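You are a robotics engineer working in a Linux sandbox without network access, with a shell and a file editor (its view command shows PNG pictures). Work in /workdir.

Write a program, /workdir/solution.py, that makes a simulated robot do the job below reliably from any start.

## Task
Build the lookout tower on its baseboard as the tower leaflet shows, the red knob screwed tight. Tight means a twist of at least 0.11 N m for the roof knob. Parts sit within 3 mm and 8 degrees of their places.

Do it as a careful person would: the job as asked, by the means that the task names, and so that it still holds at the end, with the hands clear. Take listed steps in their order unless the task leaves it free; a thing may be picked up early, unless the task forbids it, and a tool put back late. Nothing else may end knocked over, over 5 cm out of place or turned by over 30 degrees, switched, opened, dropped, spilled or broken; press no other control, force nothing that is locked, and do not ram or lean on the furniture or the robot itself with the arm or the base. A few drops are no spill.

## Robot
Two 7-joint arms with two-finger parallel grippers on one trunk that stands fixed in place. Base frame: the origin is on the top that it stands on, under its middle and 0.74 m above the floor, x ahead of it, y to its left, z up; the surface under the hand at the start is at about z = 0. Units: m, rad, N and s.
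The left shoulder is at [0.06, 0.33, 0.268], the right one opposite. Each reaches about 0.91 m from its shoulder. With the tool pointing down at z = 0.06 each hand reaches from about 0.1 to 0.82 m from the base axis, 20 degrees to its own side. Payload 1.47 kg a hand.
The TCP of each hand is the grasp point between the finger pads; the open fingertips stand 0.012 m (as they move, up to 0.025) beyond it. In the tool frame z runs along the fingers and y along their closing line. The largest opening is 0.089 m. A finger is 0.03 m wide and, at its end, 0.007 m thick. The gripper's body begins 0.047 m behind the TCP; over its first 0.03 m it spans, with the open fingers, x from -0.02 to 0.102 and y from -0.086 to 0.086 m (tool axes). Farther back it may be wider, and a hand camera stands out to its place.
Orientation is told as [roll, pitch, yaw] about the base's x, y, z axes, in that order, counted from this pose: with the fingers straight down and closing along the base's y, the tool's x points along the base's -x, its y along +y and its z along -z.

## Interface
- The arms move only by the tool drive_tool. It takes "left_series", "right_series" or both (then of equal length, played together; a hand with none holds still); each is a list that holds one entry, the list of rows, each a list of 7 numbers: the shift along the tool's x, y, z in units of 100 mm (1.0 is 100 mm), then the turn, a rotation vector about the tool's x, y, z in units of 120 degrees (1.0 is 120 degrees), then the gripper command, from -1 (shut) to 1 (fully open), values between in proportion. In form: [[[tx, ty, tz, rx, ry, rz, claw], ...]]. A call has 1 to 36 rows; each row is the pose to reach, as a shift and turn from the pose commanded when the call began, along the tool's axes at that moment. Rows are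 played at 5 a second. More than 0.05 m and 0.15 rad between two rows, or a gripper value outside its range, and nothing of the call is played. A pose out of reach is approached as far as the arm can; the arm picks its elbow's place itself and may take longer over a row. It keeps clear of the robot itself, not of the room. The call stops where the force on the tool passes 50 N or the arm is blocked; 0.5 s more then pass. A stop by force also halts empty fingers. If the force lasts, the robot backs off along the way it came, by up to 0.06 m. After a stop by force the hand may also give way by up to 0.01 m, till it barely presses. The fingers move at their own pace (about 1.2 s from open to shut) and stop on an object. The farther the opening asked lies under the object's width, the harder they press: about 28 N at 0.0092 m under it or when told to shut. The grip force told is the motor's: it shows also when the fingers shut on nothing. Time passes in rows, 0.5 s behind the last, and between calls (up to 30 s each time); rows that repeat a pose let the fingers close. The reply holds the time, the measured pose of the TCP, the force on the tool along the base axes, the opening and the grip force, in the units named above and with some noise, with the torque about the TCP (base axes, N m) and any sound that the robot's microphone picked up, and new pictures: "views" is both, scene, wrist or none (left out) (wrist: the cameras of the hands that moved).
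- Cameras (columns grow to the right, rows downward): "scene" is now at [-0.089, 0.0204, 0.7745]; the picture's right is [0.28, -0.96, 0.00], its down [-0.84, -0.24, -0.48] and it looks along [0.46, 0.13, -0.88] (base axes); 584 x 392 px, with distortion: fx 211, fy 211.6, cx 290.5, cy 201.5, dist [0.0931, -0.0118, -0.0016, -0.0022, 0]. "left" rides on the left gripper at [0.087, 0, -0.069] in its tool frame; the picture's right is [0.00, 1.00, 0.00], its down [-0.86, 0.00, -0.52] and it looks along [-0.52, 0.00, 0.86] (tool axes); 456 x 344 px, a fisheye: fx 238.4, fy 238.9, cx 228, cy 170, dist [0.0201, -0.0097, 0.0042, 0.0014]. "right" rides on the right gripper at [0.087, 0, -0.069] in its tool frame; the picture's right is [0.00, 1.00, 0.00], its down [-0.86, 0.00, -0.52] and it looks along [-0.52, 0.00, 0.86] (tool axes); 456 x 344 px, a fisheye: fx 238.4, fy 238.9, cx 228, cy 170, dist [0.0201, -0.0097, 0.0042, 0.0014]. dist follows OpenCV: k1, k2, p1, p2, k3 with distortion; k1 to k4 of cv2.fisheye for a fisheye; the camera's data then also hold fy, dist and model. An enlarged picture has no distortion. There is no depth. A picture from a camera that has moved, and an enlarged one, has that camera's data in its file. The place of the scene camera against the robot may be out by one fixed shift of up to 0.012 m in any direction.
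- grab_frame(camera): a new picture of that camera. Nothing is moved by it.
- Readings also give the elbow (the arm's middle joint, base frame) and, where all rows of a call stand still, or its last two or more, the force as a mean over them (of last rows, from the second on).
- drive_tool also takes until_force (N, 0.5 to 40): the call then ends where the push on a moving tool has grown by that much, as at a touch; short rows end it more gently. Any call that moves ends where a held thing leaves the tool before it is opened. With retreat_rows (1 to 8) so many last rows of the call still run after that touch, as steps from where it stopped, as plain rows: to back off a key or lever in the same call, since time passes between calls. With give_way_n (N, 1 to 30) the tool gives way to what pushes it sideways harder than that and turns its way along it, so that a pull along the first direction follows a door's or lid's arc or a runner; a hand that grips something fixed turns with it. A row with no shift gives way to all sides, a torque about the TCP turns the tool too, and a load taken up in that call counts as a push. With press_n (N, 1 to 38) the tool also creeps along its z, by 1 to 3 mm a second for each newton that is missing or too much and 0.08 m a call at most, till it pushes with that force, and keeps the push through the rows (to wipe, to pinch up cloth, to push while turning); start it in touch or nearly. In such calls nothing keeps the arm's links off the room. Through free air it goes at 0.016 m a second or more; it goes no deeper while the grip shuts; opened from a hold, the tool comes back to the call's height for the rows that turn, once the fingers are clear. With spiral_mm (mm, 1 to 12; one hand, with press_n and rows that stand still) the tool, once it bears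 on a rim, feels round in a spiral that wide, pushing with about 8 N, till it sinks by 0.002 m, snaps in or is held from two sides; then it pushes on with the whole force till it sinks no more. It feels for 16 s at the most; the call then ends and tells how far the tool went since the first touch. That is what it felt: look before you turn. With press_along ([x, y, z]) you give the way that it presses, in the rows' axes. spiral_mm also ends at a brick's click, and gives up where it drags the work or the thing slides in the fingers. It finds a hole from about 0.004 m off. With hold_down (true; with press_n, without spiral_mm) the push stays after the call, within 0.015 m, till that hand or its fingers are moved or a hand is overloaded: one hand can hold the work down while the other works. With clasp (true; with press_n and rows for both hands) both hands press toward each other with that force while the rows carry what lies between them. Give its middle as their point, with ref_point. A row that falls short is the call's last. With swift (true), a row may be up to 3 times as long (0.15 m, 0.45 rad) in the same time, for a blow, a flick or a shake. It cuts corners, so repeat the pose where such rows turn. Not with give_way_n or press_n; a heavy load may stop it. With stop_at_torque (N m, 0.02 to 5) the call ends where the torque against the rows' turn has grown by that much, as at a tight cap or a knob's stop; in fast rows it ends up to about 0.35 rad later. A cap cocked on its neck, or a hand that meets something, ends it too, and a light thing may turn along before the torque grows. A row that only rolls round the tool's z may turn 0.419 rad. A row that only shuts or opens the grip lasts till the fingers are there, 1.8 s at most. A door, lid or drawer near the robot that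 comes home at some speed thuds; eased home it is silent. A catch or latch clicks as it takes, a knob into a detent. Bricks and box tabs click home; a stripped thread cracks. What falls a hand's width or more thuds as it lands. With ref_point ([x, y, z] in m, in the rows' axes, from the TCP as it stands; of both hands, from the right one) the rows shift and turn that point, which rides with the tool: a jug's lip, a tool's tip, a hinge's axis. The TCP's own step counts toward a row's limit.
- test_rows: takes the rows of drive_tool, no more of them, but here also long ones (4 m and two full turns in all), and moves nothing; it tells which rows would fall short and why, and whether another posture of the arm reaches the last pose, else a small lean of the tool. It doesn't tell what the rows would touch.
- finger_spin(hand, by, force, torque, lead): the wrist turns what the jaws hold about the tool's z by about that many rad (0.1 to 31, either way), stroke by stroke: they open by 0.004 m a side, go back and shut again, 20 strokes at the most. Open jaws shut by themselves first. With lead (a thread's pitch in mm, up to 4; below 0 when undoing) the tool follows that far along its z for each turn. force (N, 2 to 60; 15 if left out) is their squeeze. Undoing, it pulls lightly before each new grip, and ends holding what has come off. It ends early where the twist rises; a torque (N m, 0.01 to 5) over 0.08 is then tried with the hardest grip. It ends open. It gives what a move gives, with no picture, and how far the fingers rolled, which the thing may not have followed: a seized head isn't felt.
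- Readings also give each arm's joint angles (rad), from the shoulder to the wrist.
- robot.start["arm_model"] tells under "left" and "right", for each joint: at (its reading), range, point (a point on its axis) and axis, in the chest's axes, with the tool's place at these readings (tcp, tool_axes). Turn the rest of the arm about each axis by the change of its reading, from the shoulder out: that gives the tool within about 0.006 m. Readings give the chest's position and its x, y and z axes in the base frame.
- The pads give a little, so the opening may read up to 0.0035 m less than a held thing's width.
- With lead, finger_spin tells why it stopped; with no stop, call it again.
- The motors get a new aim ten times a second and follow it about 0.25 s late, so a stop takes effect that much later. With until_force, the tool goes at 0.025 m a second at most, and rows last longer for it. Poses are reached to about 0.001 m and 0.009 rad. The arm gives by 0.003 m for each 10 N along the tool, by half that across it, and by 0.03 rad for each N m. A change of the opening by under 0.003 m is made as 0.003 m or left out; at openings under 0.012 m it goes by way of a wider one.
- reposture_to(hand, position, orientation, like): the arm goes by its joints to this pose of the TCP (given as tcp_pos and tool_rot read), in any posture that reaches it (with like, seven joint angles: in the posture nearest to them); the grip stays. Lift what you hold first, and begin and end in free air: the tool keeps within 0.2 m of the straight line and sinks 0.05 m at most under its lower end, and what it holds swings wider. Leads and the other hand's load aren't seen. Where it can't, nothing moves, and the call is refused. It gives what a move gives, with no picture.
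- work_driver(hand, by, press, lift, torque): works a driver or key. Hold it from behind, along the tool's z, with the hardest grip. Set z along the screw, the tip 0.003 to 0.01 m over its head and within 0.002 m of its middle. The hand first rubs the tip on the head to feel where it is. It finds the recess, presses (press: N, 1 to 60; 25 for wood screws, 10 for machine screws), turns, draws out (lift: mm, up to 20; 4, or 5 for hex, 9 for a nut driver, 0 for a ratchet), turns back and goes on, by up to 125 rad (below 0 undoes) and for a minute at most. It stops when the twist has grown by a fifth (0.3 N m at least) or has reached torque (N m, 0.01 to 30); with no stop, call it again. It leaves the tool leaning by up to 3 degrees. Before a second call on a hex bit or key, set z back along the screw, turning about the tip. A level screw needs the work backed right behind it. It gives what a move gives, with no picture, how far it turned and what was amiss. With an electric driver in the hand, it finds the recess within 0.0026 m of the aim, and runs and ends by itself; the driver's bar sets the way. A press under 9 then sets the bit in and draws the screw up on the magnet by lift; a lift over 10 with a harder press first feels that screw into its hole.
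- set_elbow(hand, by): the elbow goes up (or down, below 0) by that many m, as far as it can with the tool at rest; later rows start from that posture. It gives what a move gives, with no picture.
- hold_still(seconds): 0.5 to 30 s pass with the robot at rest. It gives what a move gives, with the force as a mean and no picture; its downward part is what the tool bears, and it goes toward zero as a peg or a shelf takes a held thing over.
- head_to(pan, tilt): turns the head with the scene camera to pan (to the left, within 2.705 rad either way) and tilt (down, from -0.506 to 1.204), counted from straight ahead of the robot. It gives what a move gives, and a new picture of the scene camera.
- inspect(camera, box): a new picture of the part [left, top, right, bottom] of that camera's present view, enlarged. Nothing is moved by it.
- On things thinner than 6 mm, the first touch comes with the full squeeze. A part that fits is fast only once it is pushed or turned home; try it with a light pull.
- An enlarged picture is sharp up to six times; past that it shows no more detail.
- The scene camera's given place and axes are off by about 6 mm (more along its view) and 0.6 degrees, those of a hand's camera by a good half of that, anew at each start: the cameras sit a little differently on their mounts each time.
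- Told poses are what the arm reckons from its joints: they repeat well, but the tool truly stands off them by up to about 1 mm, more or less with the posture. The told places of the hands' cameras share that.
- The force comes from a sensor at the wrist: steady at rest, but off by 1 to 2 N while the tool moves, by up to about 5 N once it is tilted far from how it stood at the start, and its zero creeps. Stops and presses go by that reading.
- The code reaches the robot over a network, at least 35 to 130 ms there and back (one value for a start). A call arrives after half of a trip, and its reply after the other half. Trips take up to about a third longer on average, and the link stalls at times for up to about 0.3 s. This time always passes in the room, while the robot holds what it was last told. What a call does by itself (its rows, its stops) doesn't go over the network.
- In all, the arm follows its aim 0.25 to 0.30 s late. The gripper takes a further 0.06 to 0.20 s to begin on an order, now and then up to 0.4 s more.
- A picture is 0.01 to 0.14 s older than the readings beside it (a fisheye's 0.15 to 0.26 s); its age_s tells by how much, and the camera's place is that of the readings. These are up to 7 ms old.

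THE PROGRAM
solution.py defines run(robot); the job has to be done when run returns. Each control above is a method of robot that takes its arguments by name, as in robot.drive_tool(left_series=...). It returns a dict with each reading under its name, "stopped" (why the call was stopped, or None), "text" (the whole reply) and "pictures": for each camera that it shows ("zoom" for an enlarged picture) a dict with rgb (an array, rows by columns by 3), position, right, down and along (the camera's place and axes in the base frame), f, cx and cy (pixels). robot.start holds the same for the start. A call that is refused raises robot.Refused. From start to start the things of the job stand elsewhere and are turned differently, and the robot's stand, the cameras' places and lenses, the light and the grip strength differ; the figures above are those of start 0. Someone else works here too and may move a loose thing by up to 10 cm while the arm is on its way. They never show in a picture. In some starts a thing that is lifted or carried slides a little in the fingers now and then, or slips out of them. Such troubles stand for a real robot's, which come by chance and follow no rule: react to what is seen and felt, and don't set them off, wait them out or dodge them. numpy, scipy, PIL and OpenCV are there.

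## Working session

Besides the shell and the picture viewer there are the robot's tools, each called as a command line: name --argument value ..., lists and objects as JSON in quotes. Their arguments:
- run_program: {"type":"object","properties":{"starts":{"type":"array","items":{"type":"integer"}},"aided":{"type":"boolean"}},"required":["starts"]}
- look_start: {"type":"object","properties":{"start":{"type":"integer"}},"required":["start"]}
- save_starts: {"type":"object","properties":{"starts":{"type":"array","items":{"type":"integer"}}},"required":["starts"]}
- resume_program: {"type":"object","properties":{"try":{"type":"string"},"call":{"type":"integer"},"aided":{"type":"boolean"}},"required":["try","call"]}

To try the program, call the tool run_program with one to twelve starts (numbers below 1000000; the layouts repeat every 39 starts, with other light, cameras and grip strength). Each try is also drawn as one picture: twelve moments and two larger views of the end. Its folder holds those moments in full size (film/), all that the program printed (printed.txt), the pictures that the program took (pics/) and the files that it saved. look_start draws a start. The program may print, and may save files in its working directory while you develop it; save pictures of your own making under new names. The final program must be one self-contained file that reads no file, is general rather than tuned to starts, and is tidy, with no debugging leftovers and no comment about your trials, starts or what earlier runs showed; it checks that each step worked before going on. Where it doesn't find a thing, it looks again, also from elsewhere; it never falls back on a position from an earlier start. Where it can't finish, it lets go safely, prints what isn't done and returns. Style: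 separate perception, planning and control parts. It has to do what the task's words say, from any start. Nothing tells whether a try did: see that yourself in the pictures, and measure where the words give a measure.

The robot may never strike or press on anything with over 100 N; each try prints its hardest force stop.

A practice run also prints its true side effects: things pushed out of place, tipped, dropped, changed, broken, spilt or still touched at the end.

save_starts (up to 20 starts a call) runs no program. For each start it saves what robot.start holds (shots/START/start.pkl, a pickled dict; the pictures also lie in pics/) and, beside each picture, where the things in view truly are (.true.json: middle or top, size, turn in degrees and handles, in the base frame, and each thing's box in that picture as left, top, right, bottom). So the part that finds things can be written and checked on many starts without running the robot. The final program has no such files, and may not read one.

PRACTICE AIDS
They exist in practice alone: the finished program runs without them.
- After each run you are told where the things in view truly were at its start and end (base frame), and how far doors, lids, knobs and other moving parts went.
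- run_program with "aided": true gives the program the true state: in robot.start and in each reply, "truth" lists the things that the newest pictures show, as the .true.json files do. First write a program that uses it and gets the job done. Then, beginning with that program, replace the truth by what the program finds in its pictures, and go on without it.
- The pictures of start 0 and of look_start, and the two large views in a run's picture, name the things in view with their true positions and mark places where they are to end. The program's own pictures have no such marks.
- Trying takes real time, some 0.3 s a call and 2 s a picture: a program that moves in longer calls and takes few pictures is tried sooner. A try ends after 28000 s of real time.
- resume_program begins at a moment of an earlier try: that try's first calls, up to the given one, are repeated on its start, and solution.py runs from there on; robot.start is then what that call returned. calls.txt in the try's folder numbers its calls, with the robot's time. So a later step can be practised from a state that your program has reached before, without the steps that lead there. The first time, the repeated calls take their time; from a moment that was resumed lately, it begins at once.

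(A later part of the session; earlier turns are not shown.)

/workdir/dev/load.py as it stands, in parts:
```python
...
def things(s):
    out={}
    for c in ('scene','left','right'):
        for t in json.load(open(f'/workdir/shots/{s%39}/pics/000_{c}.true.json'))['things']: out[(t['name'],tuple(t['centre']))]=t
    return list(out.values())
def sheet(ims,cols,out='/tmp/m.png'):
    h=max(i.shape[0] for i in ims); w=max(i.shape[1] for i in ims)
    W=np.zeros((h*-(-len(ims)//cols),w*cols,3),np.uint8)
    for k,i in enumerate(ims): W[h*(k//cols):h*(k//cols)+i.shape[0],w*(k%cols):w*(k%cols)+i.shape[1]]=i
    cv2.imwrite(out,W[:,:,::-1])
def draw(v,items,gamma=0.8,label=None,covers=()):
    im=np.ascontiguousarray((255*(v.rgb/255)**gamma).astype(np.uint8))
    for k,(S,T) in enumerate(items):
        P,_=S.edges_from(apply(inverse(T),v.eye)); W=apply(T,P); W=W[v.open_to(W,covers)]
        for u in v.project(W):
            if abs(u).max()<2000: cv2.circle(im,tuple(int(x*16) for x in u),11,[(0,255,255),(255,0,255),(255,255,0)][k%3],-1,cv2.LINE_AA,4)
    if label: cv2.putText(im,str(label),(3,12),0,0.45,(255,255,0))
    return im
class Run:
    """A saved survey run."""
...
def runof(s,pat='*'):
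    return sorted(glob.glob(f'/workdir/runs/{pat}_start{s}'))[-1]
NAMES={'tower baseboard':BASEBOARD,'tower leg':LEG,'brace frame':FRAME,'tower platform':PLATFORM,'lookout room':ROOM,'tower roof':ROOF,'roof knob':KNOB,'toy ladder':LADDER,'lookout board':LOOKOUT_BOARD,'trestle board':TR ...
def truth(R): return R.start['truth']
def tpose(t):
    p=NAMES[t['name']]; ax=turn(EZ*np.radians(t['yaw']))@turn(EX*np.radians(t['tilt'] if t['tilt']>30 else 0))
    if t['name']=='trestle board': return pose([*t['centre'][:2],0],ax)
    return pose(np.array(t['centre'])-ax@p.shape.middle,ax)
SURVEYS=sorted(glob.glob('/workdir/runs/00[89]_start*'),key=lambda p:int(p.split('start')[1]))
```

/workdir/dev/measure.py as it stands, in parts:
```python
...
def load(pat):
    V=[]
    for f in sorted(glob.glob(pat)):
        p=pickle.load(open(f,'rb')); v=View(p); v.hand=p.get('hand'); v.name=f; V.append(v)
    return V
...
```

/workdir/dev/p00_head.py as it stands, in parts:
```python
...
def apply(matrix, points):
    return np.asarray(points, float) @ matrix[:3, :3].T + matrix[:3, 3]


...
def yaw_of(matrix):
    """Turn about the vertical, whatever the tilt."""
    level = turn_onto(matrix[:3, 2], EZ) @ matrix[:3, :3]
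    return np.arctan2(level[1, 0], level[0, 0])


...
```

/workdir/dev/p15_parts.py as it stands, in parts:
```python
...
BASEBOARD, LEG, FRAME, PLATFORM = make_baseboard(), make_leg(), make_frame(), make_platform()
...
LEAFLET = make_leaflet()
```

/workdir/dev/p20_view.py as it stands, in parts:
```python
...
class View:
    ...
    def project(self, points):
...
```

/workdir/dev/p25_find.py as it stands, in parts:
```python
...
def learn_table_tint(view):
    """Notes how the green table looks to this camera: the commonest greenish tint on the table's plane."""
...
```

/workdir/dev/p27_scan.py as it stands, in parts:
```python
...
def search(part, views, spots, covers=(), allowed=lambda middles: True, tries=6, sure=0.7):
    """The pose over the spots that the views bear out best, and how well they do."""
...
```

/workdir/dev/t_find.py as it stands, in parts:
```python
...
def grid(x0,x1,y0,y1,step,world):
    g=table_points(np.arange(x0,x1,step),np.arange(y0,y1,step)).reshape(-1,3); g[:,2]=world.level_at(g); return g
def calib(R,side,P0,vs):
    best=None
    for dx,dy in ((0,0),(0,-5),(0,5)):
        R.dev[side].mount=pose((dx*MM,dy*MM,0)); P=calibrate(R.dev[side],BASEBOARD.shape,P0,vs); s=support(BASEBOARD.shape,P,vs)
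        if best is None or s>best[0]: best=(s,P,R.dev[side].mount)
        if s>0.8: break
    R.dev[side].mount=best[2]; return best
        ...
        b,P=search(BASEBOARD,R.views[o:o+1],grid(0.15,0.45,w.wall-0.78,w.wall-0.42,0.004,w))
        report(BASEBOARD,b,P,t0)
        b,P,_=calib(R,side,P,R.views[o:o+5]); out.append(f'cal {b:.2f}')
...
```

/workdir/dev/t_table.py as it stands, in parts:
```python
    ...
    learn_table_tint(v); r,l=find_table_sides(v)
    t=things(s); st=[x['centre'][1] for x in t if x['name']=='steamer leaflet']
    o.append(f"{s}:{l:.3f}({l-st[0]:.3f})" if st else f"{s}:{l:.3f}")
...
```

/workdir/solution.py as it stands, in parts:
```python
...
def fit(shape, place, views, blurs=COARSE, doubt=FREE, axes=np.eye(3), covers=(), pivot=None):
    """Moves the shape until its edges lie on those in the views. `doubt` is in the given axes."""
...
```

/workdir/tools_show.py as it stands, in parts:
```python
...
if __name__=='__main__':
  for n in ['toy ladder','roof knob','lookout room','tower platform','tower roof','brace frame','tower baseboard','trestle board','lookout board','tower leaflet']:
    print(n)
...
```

```bash
cd /workdir && sed -i 's/        report(BASEBOARD,b,P,t0)/        out.append(f"base {b:.2f}")/' dev/t_find.py && python3 dev/t_find.py | sed 's/ [0-2]s / /g' ; cat > /tmp/a.py <<'EOF'
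exec(open('/workdir/dev/load.py').read())
ims=[]
for s in (1,13,29,21):
    R=Run(runof(s)); t=[t for t in truth(R) if t['name']=='roof knob'][0]; print(t)
    for v in R.views[14:18]:
        u=v.project(np.array(t['centre'])); ims.append(cv2.resize(cv2.getRectSubPix(v.rgb,(90,90),tuple(map(float,u))),None,fx=3,fy=3,interpolation=cv2.INTER_CUBIC))
sheet(ims,4)
EOF
python3 /tmp/a.py
```

```text
_start0 base 0.70 | cal 0.88 | base 0.82 | cal 0.88 | trestl 0.88 | brace  0.80 | leg 0.79 | leg 0.78 | leg 0.75 BAD e3.3 t1 y0 | leg 0.74 BAD e3.7 t1 y0 | ladder 0.79 5s | lookou 0.84 | platfo 0.83 | roof 0.79 | lookou 0.76 | knob 0.79 2s
_start1 base 0.86 | cal 0.92 | base 0.77 | cal 0.91 | trestl 0.93 | brace  0.88 | leg 0.87 | leg 0.86 | leg 0.85 | leg 0.87 | ladder 0.81 | lookou 0.86 | platfo 0.87 | roof 0.80 | lookou 0.85 | knob 0.27 BAD e19.1 t-52 y0 2s
_start9 base 0.89 | cal 0.89 | base 0.86 | cal 0.91 | trestl 0.93 | brace  0.85 | leg 0.87 | leg 0.86 | leg 0.83 | leg 0.81 | ladder 0.79 | lookou 0.76 | platfo 0.87 | roof 0.79 | lookou 0.82 | knob 0.81 2s
start10 base 0.64 | cal 0.85 | base 0.89 | cal 0.90 | trestl 0.94 | brace  0.79 | leg 0.79 BAD e3.3 t0 y0 | leg 0.79 BAD e3.4 t0 y0 | leg 0.78 BAD e3.4 t0 y0 | leg 0.78 BAD e3.3 t0 y0 | ladder 0.76 | lookou 0.81 | platfo 0.86 | roof 0.79 | lookou 0.82 | knob 0.78 2s
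start11 base 0.84 | cal 0.89 | base 0.74 | cal 0.89 | trestl 0.91 ? | brace  0.83 | leg 0.85 | leg 0.85 | leg 0.82 | leg 0.79 | ladder 0.79 | lookou 0.71 | platfo 0.81 | roof 0.73 | lookou 0.80 | knob 0.72 2s
start12 base 0.83 | cal 0.89 | base 0.88 | cal 0.89 | trestl 0.95 BAD e0.3 t0 y-180 | brace  0.86 | leg 0.88 | leg 0.88 | leg 0.86 | leg 0.85 | ladder 0.89 | lookou 0.75 | platfo 0.85 | roof 0.77 | lookou 0.80 | knob 0.79 2s
start13 base 0.77 | cal 0.86 | base 0.85 | cal 0.88 | trestl 0.88 BAD e1.6 t0 y-180 | brace  0.80 | leg 0.80 BAD e4.1 t0 y0 | leg 0.80 BAD e3.2 t0 y0 | leg 0.79 BAD e3.2 t0 y0 | leg 0.78 BAD e3.3 t0 y0 | ladder 0.72 | lookou 0.79 | platfo 0.81 | roof 0.78 | lookou 0.75 | knob 0.76 2s
start14 base 0.90 | cal 0.91 | base 0.63 | cal 0.91 | trestl 0.95 BAD e0.6 t0 y180 | brace  0.85 | leg 0.86 | leg 0.86 | leg 0.85 | leg 0.84 | ladder 0.80 | lookou 0.84 ? | platfo 0.87 | roof 0.80 | lookou 0.82 | knob 0.80 2s
start16 base 0.86 | cal 0.88 | base 0.55 | cal 0.90 | trestl 0.93 ? | brace  0.80 | leg 0.79 | leg 0.78 | leg 0.78 | leg 0.78 | ladder 0.80 5s | lookou 0.79 | platfo 0.89 | roof 0.76 | lookou 0.83 | knob 0.80 2s
start17 base 0.89 | cal 0.89 | base 0.77 | cal 0.90 | trestl 0.94 | brace  0.80 | leg 0.80 BAD e3.3 t0 y0 | leg 0.79 | leg 0.79 | leg 0.79 | ladder 0.74 | lookou 0.77 | platfo 0.84 | roof 0.77 | lookou 0.84 | knob 0.81 1s
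start21 base 0.86 | cal 0.89 | base 0.87 | cal 0.90 | trestl 0.94 BAD e1.0 t0 y-180 | brace  0.84 | leg 0.83 | leg 0.82 | leg 0.81 | leg 0.80 BAD e3.8 t0 y0 | ladder 0.45 BAD e10.2 t-33 y0 5s | lookou 0.79 | platfo 0.87 | roof 0.82 | lookou 0.80 | knob 0.73 2s
start29 base 0.64 | cal 0.91 | base 0.88 | cal 0.89 | trestl 0.93 | brace  0.86 | leg 0.87 | leg 0.86 | leg 0.86 BAD e3.1 t0 y0 | leg 0.86 | ladder 0.81 | lookou 0.86 | platfo 0.83 | roof 0.81 | lookou 0.85 | knob 0.76 2s
start30 base 0.86 | cal 0.86 | base 0.87 | cal 0.89 | trestl 0.91 ? | brace  0.79 | leg 0.79 | leg 0.77 | leg 0.75 | leg 0.77 | ladder 0.74 | lookou 0.75 ? | platfo 0.82 | roof 0.75 | lookou 0.78 | knob 0.79 2s
start34 base 0.92 | cal 0.92 | base 0.84 | cal 0.89 | trestl 0.93 | brace  0.89 | leg 0.89 | leg 0.89 | leg 0.88 | leg 0.85 BAD e3.0 t0 y0 | ladder 0.82 | lookou 0.79 | platfo 0.87 | roof 0.81 | lookou 0.77 | knob 0.89 2s
{'name': 'roof knob', 'centre': [0.498, -0.23, 0.016], 'size': [0.026, 0.026, 0.033], 'yaw': -21.0, 'tilt': 130, 'foot_top_z': [-0.005, 0.038]}
{'name': 'roof knob', 'centre': [0.453, -0.331, 0.018], 'size': [0.026, 0.026, 0.033], 'yaw': -65.0, 'tilt': 55, 'foot_top_z': [-0.007, 0.042]}
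{'name': 'roof knob', 'centre': [0.507, -0.304, 0.012], 'size': [0.026, 0.026, 0.033], 'yaw': 178.0, 'tilt': 79, 'foot_top_z': [-0.008, 0.032]}
{'name': 'roof knob', 'centre': [0.477, -0.309, 0.012], 'size': [0.026, 0.026, 0.033], 'yaw': 147.0, 'tilt': 79, 'foot_top_z': [-0.008, 0.032]}
```

View /tmp/m.png

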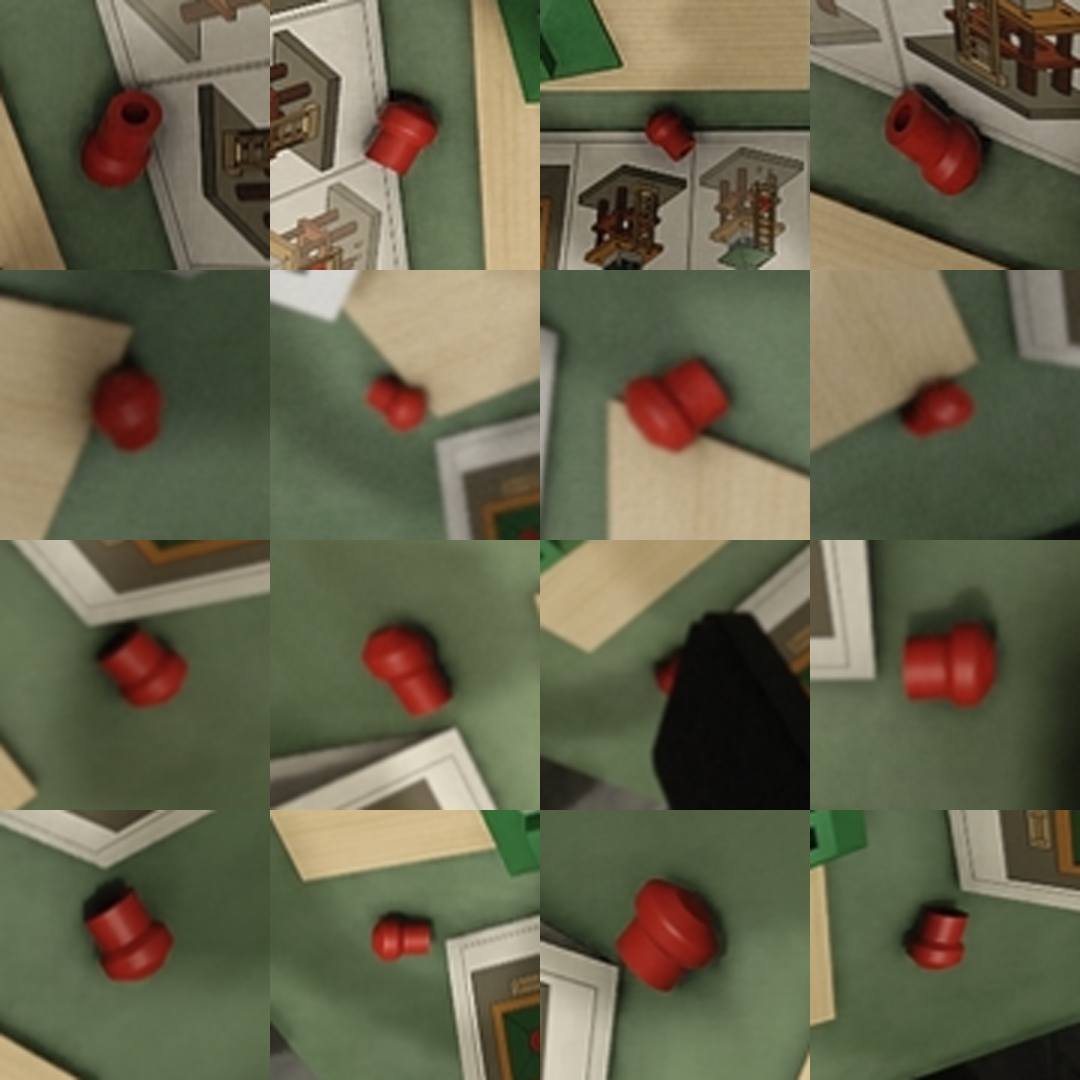

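```bash
cd /workdir && cat > /tmp/a.py <<'EOF'
src=open('/workdir/dev/t_find.py').read(); exec(src[:src.index('ims=[]')])
ims=[]; cache={}
for path in SURVEYS:
    R=Run(path); T=truth(R); w=R.world; out=[]; s=int(path.split('start')[1])
    b=[t for t in T if t['name']=='tower baseboard'][0]
    for side,o,back in (('left',0,0.37),('right',9,0.83)):
        learn_table_tint(R.views[o]); P0=tpose(b); P0[2,3]=0; _,P,m=calib(R,side,P0,R.views[o:o+5]); cache[s,side]=(P,m,R.dev[side].table_tint)
        vs=R.views[o+5:o+9]+[R.views[o]]; t0=time.time()
        bl,P=search(LEAFLET,vs,grid(0.555,0.625,w.wall-back-0.1,w.wall-back+0.1,0.01,w))
        ts=[t for t in T+things(s) if t['name']==('steamer leaflet' if side=='left' else 'tower leaflet')]
        if P is None: out.append('NONE'); continue
        out.append(f"{bl:.2f} {np.round((P[:2,3]-ts[0]['centre'][:2])*1000,1) if ts else P[:2,3].round(3)} {np.degrees(yaw_of(P))-(ts[0]['yaw']+90 if ts else 0):.1f} {time.time()-t0:.0f}s")
        if s in (0,1,21): ims+=[draw(v,[(LEAFLET.shape,P)]) for v in vs[:2]]
    for t in [t for t in T if t['name']=='tower leg'][:2]:
        P=fit(LEG.shape,tpose(t),R.views[5:9]); out.append(str(np.round((apply(P,LEG.shape.middle)-t['centre'])*1000,1))+f' z{P[2,3]*1000:.1f}')
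    print(s,' | '.join(out),flush=True)
pickle.dump(cache,open('/workdir/dev/calib.pkl','wb'))
sheet(ims,4)
EOF
python3 /tmp/a.py
```

```text
0 0.72 [0.605 0.383] -0.5 1s | 0.82 [1.4 1.2] 0.0 1s | [ 2.9  1.6 -1.5] z8.3 | [ 2.5  1.4 -1.7] z8.1
1 0.85 [0.7 1.1] 0.1 1s | 0.79 [0.9 5.1] -0.1 1s | [-0.6  0.4 -2. ] z7.7 | [-1.   0.7 -2.4] z7.4
9 0.64 [ 0.7 31.7] 0.2 1s | 0.78 [1.5 0.9] 0.0 1s | [ 0.4  0.6 -1.9] z7.9 | [-0.2 -0.1 -1.8] z7.9
10 0.75 [0.604 0.385] -0.2 1s | 0.81 [0.2 0.8] -0.0 1s | [ 0.1 -0.6 -3.5] z6.3 | [-0.1 -0.7 -3.4] z6.4
11 0.75 [ 0.5 33.7] -0.0 1s | 0.71 [2.3 7.5] -0.3 1s | [ 0.  -0.2 -2. ] z7.8 | [ 0.4  0.  -2.2] z7.5
12 0.81 [0.8 0.4] 0.0 1s | 0.75 [0.1 0.4] 0.5 1s | [-0.6 -0.2 -1.7] z8.1 | [-0.6 -0.  -1.9] z7.9
13 0.82 [1.  2.4] 0.1 1s | 0.77 [0.3 0.3] -0.1 1s | [ 0.1  1.6 -3.8] z5.9 | [-0.5  1.2 -3. ] z6.8
14 0.78 [1.1 0.4] -0.0 1s | 0.86 [0.6 1.7] -0.3 1s | [ 0.3  1.  -2.1] z7.6 | [ 0.1  0.9 -2.5] z7.2
16 0.83 [-0.1  1.2] 0.2 1s | 0.85 [0.9 7.4] 0.1 1s | [-1.3 -0.3 -2.5] z7.2 | [-1.2 -0.3 -2.3] z7.4
17 0.79 [ 0.7 -4.3] 0.1 1s | 0.76 [ 0.1 10.4] -0.3 1s | [ 0.2  0.2 -2.5] z7.2 | [ 0.2  0.5 -2.9] z6.8
21 0.79 [1.5 1. ] 0.0 1s | 0.77 [3.5 1. ] -0.1 1s | [ 0.4  1.1 -2.7] z7.1 | [ 0.1  1.1 -2.6] z7.1
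29 0.80 [ 1.8 -7.1] -0.1 1s | 0.86 [ 1.6 -0.8] 0.3 1s | [-0.   0.4 -2.6] z7.1 | [ 0.4  0.2 -2.8] z7.0
30 0.76 [0.605 0.188] 0.0 1s | 0.82 [ 0.604 -0.276] -0.1 1s | [ 0.5  1.8 -1.5] z8.3 | [ 0.3  0.9 -2.1] z7.7
34 0.87 [0.604 0.378] 0.1 1s | 0.74 [0.2 0.9] 0.1 1s | [-1.7  0.5 -1.7] z8.0 | [-1.5  0.4 -2.4] z7.4
```

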